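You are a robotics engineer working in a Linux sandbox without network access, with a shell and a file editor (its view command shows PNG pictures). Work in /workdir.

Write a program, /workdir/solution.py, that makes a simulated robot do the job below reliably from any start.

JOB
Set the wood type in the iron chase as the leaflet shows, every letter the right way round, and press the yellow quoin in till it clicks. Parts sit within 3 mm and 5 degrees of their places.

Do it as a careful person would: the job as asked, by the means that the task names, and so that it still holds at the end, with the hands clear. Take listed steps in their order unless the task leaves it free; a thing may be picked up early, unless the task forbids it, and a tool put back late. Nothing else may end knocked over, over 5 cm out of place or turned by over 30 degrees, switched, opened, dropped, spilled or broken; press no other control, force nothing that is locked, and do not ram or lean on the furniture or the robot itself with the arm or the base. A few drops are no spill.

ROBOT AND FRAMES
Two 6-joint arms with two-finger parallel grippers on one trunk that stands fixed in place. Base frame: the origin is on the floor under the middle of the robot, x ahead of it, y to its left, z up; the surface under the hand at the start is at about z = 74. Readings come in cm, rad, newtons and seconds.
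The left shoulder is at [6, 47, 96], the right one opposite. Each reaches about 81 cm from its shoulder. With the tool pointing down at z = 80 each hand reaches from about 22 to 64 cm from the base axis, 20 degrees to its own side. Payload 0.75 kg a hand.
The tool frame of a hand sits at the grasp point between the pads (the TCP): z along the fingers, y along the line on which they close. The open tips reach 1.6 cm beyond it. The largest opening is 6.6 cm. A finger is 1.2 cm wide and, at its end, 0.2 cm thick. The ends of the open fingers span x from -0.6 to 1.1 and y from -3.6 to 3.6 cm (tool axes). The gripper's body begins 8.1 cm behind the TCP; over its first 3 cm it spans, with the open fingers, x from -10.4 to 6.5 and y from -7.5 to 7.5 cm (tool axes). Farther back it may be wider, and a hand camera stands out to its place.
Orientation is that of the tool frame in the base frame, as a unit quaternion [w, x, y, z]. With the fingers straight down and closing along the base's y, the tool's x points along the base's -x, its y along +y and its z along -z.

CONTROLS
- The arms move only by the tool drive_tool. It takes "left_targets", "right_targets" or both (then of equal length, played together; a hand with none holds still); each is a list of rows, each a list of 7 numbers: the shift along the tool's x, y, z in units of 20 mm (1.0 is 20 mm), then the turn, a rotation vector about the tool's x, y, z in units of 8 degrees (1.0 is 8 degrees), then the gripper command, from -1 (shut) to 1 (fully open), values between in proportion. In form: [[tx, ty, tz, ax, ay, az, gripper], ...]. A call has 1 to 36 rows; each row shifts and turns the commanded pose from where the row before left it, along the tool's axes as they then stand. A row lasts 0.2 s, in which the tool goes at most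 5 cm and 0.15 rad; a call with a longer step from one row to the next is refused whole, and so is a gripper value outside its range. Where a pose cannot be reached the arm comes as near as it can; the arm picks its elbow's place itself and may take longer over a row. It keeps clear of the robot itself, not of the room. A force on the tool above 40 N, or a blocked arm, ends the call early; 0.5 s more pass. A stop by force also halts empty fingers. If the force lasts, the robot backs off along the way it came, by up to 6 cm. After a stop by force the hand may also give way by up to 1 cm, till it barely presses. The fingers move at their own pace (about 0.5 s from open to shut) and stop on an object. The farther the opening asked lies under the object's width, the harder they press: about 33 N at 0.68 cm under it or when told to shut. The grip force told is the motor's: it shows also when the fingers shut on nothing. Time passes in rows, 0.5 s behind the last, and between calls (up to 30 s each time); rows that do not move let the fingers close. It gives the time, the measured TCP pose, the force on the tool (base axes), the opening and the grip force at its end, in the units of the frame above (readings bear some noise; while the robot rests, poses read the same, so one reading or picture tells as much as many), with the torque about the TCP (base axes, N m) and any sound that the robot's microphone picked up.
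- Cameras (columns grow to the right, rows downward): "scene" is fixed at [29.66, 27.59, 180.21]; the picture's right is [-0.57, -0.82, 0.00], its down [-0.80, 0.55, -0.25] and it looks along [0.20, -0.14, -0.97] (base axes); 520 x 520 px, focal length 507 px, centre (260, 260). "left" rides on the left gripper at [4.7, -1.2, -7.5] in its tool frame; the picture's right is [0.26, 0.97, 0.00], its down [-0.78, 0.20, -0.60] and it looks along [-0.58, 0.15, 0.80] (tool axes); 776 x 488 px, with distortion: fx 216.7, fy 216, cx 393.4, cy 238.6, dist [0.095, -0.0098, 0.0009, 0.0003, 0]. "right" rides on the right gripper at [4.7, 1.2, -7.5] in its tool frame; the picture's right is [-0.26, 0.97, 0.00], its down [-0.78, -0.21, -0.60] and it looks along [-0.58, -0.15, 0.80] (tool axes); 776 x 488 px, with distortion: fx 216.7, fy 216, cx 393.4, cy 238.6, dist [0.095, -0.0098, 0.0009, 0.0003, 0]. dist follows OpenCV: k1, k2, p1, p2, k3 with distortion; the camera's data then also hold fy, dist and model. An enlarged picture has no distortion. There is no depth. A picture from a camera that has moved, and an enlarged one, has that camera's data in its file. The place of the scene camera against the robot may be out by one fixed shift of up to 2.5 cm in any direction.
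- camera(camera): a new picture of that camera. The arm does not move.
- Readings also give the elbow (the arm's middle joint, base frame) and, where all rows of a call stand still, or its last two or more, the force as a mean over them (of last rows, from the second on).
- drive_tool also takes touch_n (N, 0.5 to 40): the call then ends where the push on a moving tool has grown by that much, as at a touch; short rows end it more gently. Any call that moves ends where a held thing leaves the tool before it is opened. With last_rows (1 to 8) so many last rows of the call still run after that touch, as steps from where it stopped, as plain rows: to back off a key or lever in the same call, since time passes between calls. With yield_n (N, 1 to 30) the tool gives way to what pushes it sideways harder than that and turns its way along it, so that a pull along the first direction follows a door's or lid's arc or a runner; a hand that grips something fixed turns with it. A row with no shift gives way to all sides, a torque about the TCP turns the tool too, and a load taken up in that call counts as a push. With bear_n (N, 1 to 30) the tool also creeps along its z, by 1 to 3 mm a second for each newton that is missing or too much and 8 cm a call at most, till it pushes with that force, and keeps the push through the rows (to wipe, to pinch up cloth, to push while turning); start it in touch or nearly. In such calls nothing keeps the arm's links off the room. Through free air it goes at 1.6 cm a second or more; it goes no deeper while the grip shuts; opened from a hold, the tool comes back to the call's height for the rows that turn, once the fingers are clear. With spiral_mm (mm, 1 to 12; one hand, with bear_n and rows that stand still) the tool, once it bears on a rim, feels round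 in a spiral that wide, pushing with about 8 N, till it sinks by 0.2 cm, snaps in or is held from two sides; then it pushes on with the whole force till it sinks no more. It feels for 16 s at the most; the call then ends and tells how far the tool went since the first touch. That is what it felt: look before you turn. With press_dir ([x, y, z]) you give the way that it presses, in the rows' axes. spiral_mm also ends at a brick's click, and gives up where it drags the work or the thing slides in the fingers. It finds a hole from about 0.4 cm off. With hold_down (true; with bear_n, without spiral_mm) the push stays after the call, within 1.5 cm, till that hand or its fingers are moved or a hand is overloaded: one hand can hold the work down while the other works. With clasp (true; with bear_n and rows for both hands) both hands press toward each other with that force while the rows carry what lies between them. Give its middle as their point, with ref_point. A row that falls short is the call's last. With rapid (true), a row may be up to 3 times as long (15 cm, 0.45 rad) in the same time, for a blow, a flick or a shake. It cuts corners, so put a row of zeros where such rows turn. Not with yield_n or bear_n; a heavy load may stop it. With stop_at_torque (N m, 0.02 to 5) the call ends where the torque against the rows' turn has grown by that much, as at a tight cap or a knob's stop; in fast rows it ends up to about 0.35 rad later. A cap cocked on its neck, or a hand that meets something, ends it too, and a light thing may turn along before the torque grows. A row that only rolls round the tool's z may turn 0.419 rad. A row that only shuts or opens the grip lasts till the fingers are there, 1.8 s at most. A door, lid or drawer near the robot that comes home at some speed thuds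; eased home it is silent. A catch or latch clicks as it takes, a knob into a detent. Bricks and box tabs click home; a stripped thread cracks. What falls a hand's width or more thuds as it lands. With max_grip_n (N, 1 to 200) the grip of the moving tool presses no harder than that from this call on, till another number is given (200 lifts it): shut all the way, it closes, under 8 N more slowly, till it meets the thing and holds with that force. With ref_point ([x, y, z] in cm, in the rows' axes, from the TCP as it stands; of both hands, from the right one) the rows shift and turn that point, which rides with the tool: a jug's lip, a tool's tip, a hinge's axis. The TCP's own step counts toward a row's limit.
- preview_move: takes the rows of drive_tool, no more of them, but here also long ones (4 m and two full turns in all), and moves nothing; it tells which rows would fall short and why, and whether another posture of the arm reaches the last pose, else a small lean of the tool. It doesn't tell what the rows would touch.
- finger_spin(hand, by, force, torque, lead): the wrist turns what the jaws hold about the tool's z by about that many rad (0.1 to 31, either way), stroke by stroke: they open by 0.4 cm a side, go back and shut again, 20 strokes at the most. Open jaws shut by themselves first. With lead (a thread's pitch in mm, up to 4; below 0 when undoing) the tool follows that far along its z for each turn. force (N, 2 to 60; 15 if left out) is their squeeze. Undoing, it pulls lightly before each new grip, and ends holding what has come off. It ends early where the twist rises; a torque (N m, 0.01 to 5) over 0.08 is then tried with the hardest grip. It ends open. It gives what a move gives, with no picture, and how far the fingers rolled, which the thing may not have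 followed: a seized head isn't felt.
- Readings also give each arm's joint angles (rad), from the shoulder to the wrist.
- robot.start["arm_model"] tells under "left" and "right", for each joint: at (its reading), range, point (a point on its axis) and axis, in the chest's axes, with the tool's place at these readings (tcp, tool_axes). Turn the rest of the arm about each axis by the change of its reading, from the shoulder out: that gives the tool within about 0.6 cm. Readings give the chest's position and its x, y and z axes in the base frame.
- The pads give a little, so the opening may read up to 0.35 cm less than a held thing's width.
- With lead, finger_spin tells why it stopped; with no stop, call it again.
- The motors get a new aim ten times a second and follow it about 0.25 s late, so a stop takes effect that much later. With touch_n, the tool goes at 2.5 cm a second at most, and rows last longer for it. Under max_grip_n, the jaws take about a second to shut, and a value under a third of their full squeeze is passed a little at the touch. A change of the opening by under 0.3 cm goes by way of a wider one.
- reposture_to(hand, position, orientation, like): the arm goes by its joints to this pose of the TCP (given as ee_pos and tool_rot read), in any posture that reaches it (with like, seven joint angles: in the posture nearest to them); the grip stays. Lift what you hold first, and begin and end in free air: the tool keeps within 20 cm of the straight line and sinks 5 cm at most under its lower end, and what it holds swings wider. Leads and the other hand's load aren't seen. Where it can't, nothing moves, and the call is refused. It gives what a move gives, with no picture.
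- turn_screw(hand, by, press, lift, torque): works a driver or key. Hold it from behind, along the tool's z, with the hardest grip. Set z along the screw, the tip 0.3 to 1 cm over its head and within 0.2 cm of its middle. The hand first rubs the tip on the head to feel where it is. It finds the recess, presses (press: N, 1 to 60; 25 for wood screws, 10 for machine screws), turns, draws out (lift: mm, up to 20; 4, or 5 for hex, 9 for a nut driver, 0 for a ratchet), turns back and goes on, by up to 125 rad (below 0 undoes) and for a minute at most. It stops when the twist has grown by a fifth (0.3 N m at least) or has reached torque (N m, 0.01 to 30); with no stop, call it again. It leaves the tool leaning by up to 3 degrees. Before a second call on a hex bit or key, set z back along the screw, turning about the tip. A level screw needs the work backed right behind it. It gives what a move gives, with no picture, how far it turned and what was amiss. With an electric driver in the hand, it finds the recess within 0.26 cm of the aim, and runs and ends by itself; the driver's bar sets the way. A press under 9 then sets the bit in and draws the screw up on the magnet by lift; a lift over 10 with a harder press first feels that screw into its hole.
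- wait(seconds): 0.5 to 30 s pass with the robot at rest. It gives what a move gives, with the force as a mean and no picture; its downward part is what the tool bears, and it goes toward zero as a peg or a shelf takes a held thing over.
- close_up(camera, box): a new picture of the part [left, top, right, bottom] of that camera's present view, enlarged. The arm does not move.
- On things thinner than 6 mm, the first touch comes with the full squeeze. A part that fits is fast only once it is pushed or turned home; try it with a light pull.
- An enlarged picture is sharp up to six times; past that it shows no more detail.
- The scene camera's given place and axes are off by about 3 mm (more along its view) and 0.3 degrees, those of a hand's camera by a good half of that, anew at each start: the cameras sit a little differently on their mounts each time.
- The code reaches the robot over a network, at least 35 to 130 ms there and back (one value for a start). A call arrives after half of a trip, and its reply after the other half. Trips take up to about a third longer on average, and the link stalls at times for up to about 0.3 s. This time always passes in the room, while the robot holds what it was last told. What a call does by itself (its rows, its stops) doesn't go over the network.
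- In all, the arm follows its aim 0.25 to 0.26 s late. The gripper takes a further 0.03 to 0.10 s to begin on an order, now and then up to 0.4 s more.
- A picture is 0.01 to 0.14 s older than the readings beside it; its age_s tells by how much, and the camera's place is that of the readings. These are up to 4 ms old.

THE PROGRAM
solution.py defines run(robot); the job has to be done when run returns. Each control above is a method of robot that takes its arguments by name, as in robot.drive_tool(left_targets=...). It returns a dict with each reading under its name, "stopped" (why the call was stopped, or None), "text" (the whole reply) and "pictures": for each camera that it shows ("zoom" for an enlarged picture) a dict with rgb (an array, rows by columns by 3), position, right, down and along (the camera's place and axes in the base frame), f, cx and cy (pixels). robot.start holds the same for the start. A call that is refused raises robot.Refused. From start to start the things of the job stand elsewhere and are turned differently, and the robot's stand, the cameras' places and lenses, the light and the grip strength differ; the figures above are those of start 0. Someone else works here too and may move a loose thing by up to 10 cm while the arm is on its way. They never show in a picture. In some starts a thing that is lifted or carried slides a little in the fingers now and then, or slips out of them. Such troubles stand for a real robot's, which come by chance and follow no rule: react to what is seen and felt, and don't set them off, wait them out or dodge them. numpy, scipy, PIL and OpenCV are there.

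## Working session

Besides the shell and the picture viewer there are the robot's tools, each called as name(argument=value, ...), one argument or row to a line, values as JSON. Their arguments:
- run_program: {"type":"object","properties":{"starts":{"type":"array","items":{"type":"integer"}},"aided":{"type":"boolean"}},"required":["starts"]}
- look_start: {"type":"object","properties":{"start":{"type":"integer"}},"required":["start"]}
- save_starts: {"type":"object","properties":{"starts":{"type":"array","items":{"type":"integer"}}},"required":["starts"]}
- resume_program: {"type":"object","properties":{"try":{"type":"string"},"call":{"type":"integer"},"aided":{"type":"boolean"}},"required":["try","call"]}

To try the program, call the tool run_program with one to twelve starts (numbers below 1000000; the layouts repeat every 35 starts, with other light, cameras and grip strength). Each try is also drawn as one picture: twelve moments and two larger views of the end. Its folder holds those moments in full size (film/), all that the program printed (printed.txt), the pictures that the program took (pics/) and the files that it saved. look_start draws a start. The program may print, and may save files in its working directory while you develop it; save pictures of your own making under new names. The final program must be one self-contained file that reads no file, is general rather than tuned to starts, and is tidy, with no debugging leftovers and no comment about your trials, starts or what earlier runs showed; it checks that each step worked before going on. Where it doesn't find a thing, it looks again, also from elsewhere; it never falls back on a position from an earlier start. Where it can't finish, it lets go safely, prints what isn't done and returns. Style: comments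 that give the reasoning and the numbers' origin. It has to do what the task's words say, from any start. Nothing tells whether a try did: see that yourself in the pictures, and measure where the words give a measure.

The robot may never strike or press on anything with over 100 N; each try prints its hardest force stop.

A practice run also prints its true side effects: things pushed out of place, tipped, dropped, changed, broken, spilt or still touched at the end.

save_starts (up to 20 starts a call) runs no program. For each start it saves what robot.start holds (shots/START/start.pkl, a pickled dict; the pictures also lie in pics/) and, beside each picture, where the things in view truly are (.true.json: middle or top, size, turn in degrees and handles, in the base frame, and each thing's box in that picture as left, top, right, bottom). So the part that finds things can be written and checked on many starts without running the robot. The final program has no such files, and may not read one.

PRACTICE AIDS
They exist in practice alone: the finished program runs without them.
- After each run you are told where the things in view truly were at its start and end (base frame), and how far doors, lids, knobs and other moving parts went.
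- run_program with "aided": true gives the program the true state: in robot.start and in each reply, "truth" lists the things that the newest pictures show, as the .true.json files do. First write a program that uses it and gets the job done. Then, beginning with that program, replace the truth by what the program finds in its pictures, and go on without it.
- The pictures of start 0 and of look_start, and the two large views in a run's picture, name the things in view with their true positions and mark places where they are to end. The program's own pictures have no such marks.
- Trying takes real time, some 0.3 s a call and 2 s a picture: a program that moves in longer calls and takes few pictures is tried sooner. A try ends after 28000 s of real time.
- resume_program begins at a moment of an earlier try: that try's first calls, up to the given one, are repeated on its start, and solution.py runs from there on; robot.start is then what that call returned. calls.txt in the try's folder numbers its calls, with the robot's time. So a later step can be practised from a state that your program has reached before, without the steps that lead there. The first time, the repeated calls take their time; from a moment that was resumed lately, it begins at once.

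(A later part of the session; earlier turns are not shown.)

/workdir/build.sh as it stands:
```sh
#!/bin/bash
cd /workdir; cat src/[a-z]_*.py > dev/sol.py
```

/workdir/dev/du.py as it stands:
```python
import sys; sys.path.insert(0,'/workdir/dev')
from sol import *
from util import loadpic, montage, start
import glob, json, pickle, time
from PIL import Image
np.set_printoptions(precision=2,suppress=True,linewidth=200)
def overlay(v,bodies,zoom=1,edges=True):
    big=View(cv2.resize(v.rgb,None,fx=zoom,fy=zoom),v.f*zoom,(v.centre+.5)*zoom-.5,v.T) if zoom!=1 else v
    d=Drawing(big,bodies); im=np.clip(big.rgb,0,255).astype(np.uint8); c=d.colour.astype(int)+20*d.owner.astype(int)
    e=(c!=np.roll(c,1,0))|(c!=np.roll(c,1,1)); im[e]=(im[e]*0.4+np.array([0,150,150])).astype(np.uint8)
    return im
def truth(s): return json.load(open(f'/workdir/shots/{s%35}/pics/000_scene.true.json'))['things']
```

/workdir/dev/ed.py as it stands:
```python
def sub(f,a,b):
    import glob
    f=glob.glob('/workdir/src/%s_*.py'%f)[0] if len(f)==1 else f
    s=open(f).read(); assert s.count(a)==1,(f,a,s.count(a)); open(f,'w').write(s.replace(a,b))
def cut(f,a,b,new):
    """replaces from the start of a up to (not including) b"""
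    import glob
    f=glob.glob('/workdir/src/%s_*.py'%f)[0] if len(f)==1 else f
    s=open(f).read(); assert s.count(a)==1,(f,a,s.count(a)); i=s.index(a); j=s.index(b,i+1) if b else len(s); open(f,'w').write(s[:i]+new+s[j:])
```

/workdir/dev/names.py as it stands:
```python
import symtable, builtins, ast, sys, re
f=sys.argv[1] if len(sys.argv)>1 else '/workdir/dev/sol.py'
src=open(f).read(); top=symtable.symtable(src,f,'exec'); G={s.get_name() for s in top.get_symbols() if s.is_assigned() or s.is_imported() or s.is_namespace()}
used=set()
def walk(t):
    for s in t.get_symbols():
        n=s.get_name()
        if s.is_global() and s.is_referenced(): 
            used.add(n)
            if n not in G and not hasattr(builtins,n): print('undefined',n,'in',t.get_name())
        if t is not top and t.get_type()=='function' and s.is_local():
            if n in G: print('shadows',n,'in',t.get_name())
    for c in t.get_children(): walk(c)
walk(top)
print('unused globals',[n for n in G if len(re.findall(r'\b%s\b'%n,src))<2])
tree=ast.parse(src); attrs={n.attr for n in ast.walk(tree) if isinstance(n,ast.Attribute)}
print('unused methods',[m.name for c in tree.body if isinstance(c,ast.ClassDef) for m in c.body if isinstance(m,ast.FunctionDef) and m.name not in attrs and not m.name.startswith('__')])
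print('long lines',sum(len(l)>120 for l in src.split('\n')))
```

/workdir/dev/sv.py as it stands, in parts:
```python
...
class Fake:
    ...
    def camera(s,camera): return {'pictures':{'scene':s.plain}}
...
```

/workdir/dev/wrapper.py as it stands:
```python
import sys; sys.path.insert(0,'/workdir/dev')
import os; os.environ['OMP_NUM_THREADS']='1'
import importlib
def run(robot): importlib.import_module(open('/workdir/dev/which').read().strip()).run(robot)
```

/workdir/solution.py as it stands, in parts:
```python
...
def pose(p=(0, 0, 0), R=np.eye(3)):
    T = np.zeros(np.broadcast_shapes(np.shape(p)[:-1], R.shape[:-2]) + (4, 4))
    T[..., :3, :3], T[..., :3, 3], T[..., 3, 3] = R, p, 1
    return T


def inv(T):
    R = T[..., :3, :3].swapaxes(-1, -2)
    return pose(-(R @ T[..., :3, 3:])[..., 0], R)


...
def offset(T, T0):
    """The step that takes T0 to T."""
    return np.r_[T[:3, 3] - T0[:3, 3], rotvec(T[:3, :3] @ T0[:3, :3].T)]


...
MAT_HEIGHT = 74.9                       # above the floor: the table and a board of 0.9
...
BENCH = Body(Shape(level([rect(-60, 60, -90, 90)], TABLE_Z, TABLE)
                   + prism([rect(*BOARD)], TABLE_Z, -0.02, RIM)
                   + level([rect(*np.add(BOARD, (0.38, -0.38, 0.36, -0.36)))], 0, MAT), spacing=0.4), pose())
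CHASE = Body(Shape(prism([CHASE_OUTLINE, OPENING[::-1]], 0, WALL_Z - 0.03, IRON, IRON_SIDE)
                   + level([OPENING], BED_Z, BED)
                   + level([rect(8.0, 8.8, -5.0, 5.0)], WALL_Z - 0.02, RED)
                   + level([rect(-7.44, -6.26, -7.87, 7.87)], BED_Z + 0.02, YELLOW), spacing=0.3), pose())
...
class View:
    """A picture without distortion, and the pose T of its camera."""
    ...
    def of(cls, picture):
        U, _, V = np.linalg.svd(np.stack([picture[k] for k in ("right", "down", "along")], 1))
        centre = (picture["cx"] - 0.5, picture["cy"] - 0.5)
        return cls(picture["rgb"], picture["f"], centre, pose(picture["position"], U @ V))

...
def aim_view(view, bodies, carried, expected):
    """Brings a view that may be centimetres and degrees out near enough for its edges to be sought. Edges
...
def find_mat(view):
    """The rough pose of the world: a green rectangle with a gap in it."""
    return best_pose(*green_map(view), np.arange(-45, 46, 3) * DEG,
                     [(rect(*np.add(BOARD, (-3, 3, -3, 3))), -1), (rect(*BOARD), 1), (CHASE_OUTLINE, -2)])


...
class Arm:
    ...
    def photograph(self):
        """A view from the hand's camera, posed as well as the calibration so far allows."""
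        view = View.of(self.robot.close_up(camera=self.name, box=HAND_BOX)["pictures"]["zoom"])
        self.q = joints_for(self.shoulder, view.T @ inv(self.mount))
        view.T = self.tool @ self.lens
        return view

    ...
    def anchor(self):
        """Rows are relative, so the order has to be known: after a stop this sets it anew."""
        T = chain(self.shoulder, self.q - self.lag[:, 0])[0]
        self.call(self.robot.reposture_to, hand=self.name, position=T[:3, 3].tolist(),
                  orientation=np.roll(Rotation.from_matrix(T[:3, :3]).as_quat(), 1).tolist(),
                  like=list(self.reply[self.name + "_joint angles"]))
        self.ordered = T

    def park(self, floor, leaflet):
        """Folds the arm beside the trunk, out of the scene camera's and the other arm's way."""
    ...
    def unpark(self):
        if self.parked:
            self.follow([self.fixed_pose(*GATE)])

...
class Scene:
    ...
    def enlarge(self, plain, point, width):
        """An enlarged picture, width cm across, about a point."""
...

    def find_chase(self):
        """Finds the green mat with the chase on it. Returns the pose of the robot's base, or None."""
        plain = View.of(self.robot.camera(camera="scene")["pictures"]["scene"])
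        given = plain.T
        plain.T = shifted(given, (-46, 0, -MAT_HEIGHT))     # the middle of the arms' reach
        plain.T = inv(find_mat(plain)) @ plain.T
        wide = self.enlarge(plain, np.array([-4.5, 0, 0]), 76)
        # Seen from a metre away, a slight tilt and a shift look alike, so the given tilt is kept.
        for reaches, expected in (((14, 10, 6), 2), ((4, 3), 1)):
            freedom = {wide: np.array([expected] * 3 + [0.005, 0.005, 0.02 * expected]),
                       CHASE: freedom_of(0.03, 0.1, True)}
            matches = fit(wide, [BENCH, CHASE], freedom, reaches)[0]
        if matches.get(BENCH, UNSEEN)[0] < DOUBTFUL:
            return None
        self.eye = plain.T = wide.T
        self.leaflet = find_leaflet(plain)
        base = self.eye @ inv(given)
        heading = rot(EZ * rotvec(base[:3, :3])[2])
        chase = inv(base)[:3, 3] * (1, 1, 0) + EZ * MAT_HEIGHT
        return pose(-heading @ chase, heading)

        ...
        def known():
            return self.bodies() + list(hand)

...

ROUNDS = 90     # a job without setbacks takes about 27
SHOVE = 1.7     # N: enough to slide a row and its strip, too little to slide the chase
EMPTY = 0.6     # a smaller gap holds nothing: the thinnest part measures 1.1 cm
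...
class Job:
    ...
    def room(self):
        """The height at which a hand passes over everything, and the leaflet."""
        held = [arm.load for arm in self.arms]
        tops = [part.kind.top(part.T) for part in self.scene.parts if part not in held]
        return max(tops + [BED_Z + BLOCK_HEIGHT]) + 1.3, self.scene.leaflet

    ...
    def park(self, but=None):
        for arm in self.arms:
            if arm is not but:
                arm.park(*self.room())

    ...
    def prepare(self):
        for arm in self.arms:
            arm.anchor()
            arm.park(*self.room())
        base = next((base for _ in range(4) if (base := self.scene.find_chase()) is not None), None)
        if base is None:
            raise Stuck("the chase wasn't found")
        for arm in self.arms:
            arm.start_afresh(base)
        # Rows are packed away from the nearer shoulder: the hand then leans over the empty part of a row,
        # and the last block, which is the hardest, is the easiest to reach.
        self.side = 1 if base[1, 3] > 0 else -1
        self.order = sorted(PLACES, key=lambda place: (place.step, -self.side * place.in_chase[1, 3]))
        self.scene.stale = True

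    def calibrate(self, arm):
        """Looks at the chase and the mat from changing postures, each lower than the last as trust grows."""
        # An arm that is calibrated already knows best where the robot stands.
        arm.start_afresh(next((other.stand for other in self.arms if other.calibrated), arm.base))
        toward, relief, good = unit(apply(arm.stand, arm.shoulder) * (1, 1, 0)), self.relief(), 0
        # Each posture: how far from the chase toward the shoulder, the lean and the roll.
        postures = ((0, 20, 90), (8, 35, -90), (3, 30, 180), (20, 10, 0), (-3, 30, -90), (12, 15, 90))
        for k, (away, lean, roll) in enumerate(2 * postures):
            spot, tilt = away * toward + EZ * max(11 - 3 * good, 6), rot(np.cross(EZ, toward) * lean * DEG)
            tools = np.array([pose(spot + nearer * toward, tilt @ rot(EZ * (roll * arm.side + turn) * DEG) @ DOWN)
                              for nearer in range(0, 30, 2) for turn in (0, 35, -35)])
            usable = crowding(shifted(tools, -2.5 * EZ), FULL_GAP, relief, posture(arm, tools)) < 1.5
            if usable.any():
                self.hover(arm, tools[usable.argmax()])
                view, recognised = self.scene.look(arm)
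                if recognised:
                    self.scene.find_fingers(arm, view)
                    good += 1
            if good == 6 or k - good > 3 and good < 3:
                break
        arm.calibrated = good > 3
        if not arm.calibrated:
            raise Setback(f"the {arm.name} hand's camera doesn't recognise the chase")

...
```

```bash
cd /workdir/dev; python3 - <<'E'
from ed import *
cut('g','''    def find_chase(self):''','''        # Seen from a metre away''','''    def find_chase(self, hint=None):
        """Finds the green mat with the chase on it. Where to begin is taken from hint, a hand's view in
        the base frame, if there is one. Returns the pose of the robot's base, or None."""
        plain = View.of(self.robot.camera(camera="scene")["pictures"]["scene"])
        given, first, middle = plain.T, hint or plain, pose((46, 0, MAT_HEIGHT))    # of the arms' reach
        first.T = inv(middle) @ first.T
        plain.T = inv(middle @ find_mat(first)) @ given
        wide = self.enlarge(plain, np.array([-4.5, 0, 0]), 76)
        if hint:
            aim_view(wide, [BENCH, CHASE], [], np.array([4, 4, 1, 0.005, 0.005, 0.1]))
''')
sub('i','''        base = next((base for _ in range(4) if (base := self.scene.find_chase()) is not None), None)
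        if base is None:
''','''        base = self.scene.find_chase()
        for arm in [None] + 2 * self.arms:
            if base is None:
                base = self.scene.find_chase(arm and self.glance(arm))
        if base is None:
''')
sub('i','''    def calibrate(self, arm):''','''    def glance(self, arm):
        """A hand's view over the table, from a height that is safe before anything on it is known."""
        arm.unpark()
        view = arm.photograph()
        arm.park(*self.room())
        return view

    def calibrate(self, arm):''')
sub('i','''ROUNDS = 90     # a job without setbacks takes about 27
''','''ROUNDS = 90     # three times what 19 parts and some calibrating, regrasping and pushing need
''')
E
cat > x4.py <<'E'
from hooks import *
def run(robot):
    J=sol.Job(robot)
    for a in J.arms: a.anchor(); a.park(*J.room())
    ref=J.scene.find_chase(); print('ref',np.round(ref[:3,3],2))
    for a in J.arms:
        J.scene.leaflet=None; sol.CHASE.T=sol.pose()
        b=J.scene.find_chase(J.glance(a)); print(a.name,None if b is None else np.round(sol.offset(b,ref)*[1,1,1,57,57,57],2))
E
cd ..; ./build.sh; python3 dev/names.py | grep -v "shadows\|in top"; grep -n "find_chase" dev/hooks.py | cut -c1-220; echo x4 > dev/which; cp dev/wrapper.py solution.py
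```

```text
unused globals []
unused methods []
long lines 0
31:wrap(Scene,'find_chase',lambda r,S:log('chase',None if r is None else (inv(r)[:3,3],rotvec(r[:3,:3])/DEG),LAST[0]))
```

```bash
cd /workdir/dev; sed -i "s/wrap(Scene,'find_chase',lambda r,S:/wrap(Scene,'find_chase',lambda r,S,*a:/" hooks.py; python3 -c "import x4"
```

```text
(no output)
```

run_program(
  starts=[114,210,216,58],
)

```text
start 114: the program ran to its end; ended at 23 s after 16 calls; force stops 0; side effects: none; picture: runs/035_start114/film.png
truly, at the start (base frame, cm): letter m block middle [48.1, -33.7, 75.2], turned -67.0 degrees; letter e block middle [43.1, -16.9, 76.1], turned -1.0 degrees; letter r block middle [61.6, 41.7, 75.2], turned -79.0 degrees; letter r block middle [58.2, -11.0, 76.1], turned 68.0 degrees; letter y block middle [48.7, 25.5, 76.1], turned -33.0 degrees; spacing strip middle [30.7, 36.3, 75.5], turned 74.0 degrees; star ornament middle [55.0, -18.4, 76.1], turned -110.0 degrees; letter a block middle [38.3, -32.9, 75.2], turned 67.0 degrees; letter n block middle [36.2, -13.5, 76.1], turned 6.0 degrees; letter d block middle [29.9, 18.7, 76.1], turned 63.0 degrees; star ornament middle [35.8, 18.6, 76.1], turned 3.0 degrees; spacing strip middle [31.5, -16.0, 75.5], turned -90.0 degrees; letter b block middle [62.0, 34.2, 75.2], turned 76.0 degrees; letter r block middle [61.8, 12.4, 75.2], turned -102.0 degrees; letter i block middle [60.8, 23.0, 75.7], turned -50.0 degrees; letter g block middle [37.3, 41.8, 75.2], turned 96.0 degrees
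truly, at the end (base frame, cm): letter m block middle [48.1, -33.7, 75.2], turned -67.0 degrees; letter e block middle [43.1, -16.9, 76.1], turned -1.0 degrees; letter r block middle [61.6, 41.7, 75.2], turned -79.0 degrees; letter r block middle [58.2, -11.0, 76.1], turned 68.0 degrees; letter y block middle [48.7, 25.5, 76.1], turned -33.0 degrees; spacing strip middle [30.7, 36.3, 75.5], turned 74.0 degrees; star ornament middle [55.0, -18.4, 76.1], turned -110.0 degrees; letter a block middle [38.3, -32.9, 75.2], turned 67.0 degrees; letter n block middle [36.2, -13.5, 76.1], turned 6.0 degrees; letter d block middle [29.9, 18.7, 76.1], turned 63.0 degrees; star ornament middle [35.8, 18.6, 76.1], turned 3.0 degrees; spacing strip middle [31.5, -16.0, 75.5], turned -90.0 degrees; letter b block middle [62.0, 34.2, 75.2], turned 76.0 degrees; letter r block middle [61.8, 12.4, 75.2], turned -102.0 degrees; letter i block middle [60.8, 23.0, 75.7], turned -50.0 degrees; letter g block middle [37.3, 41.8, 75.2], turned 96.0 degrees
ref [-47.87  -6.76 -74.9 ]
left [-0.01  0.01  0.    0.    0.   -0.01]
right [-0.01  0.    0.    0.    0.   -0.  ]

start 210: the program ran to its end; ended at 22 s after 16 calls; force stops 0; side effects: none; picture: runs/035_start210/film.png
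truly, at the start (base frame, cm): letter m block middle [51.3, -5.3, 76.1], turned -65.0 degrees; letter e block middle [69.0, -11.8, 75.2], turned 88.0 degrees; letter r block middle [61.6, 27.0, 76.1], turned -8.0 degrees; letter r block middle [41.3, -14.6, 76.1], turned 131.0 degrees; letter y block middle [66.3, 43.0, 75.2], turned 89.0 degrees; spacing strip middle [48.4, 39.1, 75.5], turned 160.0 degrees; star ornament middle [48.1, -15.0, 76.1], turned -151.0 degrees; letter a block middle [47.6, -28.7, 75.2], turned 155.0 degrees; letter n block middle [66.7, -17.0, 75.6], turned 71.0 degrees; letter d block middle [41.6, 48.3, 75.2], turned 156.0 degrees; star ornament middle [66.7, 19.6, 75.2], turned 88.0 degrees; spacing strip middle [36.5, -11.0, 75.5], turned -90.0 degrees; letter b block middle [41.6, -5.4, 76.1], turned 49.0 degrees; letter r block middle [55.7, -30.8, 75.2], turned 57.0 degrees; letter i block middle [37.7, 30.0, 76.1], turned -169.0 degrees; letter g block middle [32.6, 49.9, 75.2], turned 139.0 degrees
truly, at the end (base frame, cm): letter m block middle [51.3, -5.3, 76.1], turned -65.0 degrees; letter e block middle [69.0, -11.8, 75.2], turned 88.0 degrees; letter r block middle [61.6, 27.0, 76.1], turned -8.0 degrees; letter r block middle [41.3, -14.6, 76.1], turned 131.0 degrees; letter y block middle [66.3, 43.0, 75.2], turned 89.0 degrees; spacing strip middle [48.4, 39.1, 75.5], turned 160.0 degrees; star ornament middle [48.1, -15.0, 76.1], turned -151.0 degrees; letter a block middle [47.6, -28.7, 75.2], turned 155.0 degrees; letter n block middle [66.7, -17.0, 75.6], turned 71.0 degrees; letter d block middle [41.6, 48.3, 75.2], turned 156.0 degrees; star ornament middle [66.7, 19.6, 75.2], turned 88.0 degrees; spacing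 strip middle [36.5, -11.0, 75.5], turned -90.0 degrees; letter b block middle [41.6, -5.4, 76.1], turned 49.0 degrees; letter r block middle [55.7, -30.8, 75.2], turned 57.0 degrees; letter i block middle [37.7, 30.0, 76.1], turned -169.0 degrees; letter g block middle [32.6, 49.9, 75.2], turned 139.0 degrees
ref [-51.39 -11.27 -74.9 ]
left [-0.   -0.    0.    0.    0.   -0.01]
right [-0. -0.  0.  0.  0. -0.]

start 216: the program ran to its end; ended at 24 s after 16 calls; force stops 0; side effects: none; picture: runs/035_start216/film.png
truly, at the start (base frame, cm): letter m block middle [58.1, -11.3, 75.2], turned -152.0 degrees; letter e block middle [49.9, -24.4, 76.1], turned 81.0 degrees; letter r block middle [52.8, 29.8, 75.2], turned -128.0 degrees; letter r block middle [31.1, -24.6, 76.1], turned 81.0 degrees; letter y block middle [35.5, 9.2, 76.1], turned -94.0 degrees; spacing strip middle [26.5, 12.0, 75.5], turned -90.0 degrees; star ornament middle [49.2, -31.5, 76.1], turned -153.0 degrees; letter a block middle [53.1, -47.1, 75.2], turned 57.0 degrees; letter n block middle [27.8, -47.0, 75.2], turned -109.0 degrees; letter d block middle [58.0, 8.6, 75.2], turned 146.0 degrees; star ornament middle [39.2, 31.4, 75.2], turned 147.0 degrees; spacing strip middle [26.5, -31.0, 75.5], turned -90.0 degrees; letter b block middle [52.2, 19.9, 76.1], turned 98.0 degrees; letter r block middle [38.2, -46.3, 75.2], turned -112.0 degrees; letter i block middle [40.9, -23.7, 76.1], turned 1.0 degrees; letter g block middle [43.1, 20.5, 76.1], turned 87.0 degrees
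truly, at the end (base frame, cm): letter m block middle [58.1, -11.3, 75.2], turned -152.0 degrees; letter e block middle [49.9, -24.4, 76.1], turned 81.0 degrees; letter r block middle [52.8, 29.8, 75.2], turned -128.0 degrees; letter r block middle [31.1, -24.6, 76.1], turned 81.0 degrees; letter y block middle [35.5, 9.2, 76.1], turned -94.0 degrees; spacing strip middle [26.5, 12.0, 75.5], turned -90.0 degrees; star ornament middle [49.2, -31.5, 76.1], turned -153.0 degrees; letter a block middle [53.1, -47.1, 75.2], turned 57.0 degrees; letter n block middle [27.8, -47.0, 75.2], turned -109.0 degrees; letter d block middle [58.0, 8.6, 75.2], turned 146.0 degrees; star ornament middle [39.2, 31.4, 75.2], turned 147.0 degrees; spacing strip middle [26.5, -31.0, 75.5], turned -90.0 degrees; letter b block middle [52.2, 19.9, 76.1], turned 98.0 degrees; letter r block middle [38.2, -46.3, 75.2], turned -112.0 degrees; letter i block middle [40.9, -23.7, 76.1], turned 1.0 degrees; letter g block middle [43.1, 20.5, 76.1], turned 87.0 degrees
ref [-44.33   9.67 -74.9 ]
left [ 0.   -0.01  0.    0.    0.    0.  ]
right [ 0. -0.  0.  0.  0.  0.]

start 58: the program ran to its end; ended at 23 s after 16 calls; force stops 0; side effects: none; picture: runs/035_start58/film.png
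truly, at the start (base frame, cm): letter m block middle [52.1, -18.5, 76.1], turned 135.0 degrees; letter e block middle [61.2, -16.9, 75.6], turned 131.0 degrees; letter r block middle [63.8, -3.8, 75.2], turned 13.0 degrees; letter r block middle [38.0, -20.7, 76.1], turned 38.0 degrees; letter y block middle [53.7, 25.5, 76.1], turned 118.0 degrees; spacing strip middle [35.4, 21.5, 75.5], turned -22.0 degrees; star ornament middle [41.6, -39.3, 75.2], turned -171.0 degrees; letter a block middle [54.6, -30.0, 76.1], turned 111.0 degrees; letter n block middle [54.2, -36.4, 76.1], turned 90.0 degrees; letter d block middle [34.9, 35.2, 75.2], turned -152.0 degrees; star ornament middle [68.2, 20.4, 75.2], turned -15.0 degrees; spacing strip middle [31.5, -26.0, 75.5], turned -90.0 degrees; letter b block middle [36.6, 12.7, 76.1], turned 69.0 degrees; letter r block middle [35.8, -15.4, 76.1], turned -92.0 degrees; letter i block middle [47.4, 22.2, 76.1], turned -3.0 degrees; letter g block middle [60.2, 14.8, 75.8], turned 85.0 degrees
truly, at the end (base frame, cm): letter m block middle [52.1, -18.5, 76.1], turned 135.0 degrees; letter e block middle [61.2, -16.9, 75.6], turned 131.0 degrees; letter r block middle [63.8, -3.8, 75.2], turned 13.0 degrees; letter r block middle [38.0, -20.7, 76.1], turned 38.0 degrees; letter y block middle [53.7, 25.5, 76.1], turned 118.0 degrees; spacing strip middle [35.4, 21.5, 75.5], turned -22.0 degrees; star ornament middle [41.6, -39.3, 75.2], turned -171.0 degrees; letter a block middle [54.6, -30.0, 76.1], turned 111.0 degrees; letter n block middle [54.2, -36.4, 76.1], turned 90.0 degrees; letter d block middle [34.9, 35.2, 75.2], turned -152.0 degrees; star ornament middle [68.2, 20.4, 75.2], turned -15.0 degrees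; spacing strip middle [31.5, -26.0, 75.5], turned -90.0 degrees; letter b block middle [36.6, 12.7, 76.1], turned 69.0 degrees; letter r block middle [35.8, -15.4, 76.1], turned -92.0 degrees; letter i block middle [47.4, 22.2, 76.1], turned -3.0 degrees; letter g block middle [60.2, 14.8, 75.8], turned 85.0 degrees
ref [-46.97   3.63 -74.9 ]
left [ 0.02  0.   -0.    0.    0.   -0.01]
right [ 0.   -0.01 -0.    0.    0.    0.  ]
```

```bash
cd /workdir; echo x2 > dev/which; ./build.sh; cp dev/sol.py solution.py; cp solution.py dev/final_036.py; python3 -c "import solution"; grep -n "open(\|import \|pickle\|truth\|imwrite\|\.save" solution.py; grep -n -i "start [0-9]\|trial\|earlier run\|debug\|TODO" solution.py; md5sum solution.py
```

```text
15:import itertools
17:import cv2
18:import numpy as np
19:from scipy.spatial.transform import Rotation
55d66e79a6fffef6cc989b46b97e098d  solution.py
```

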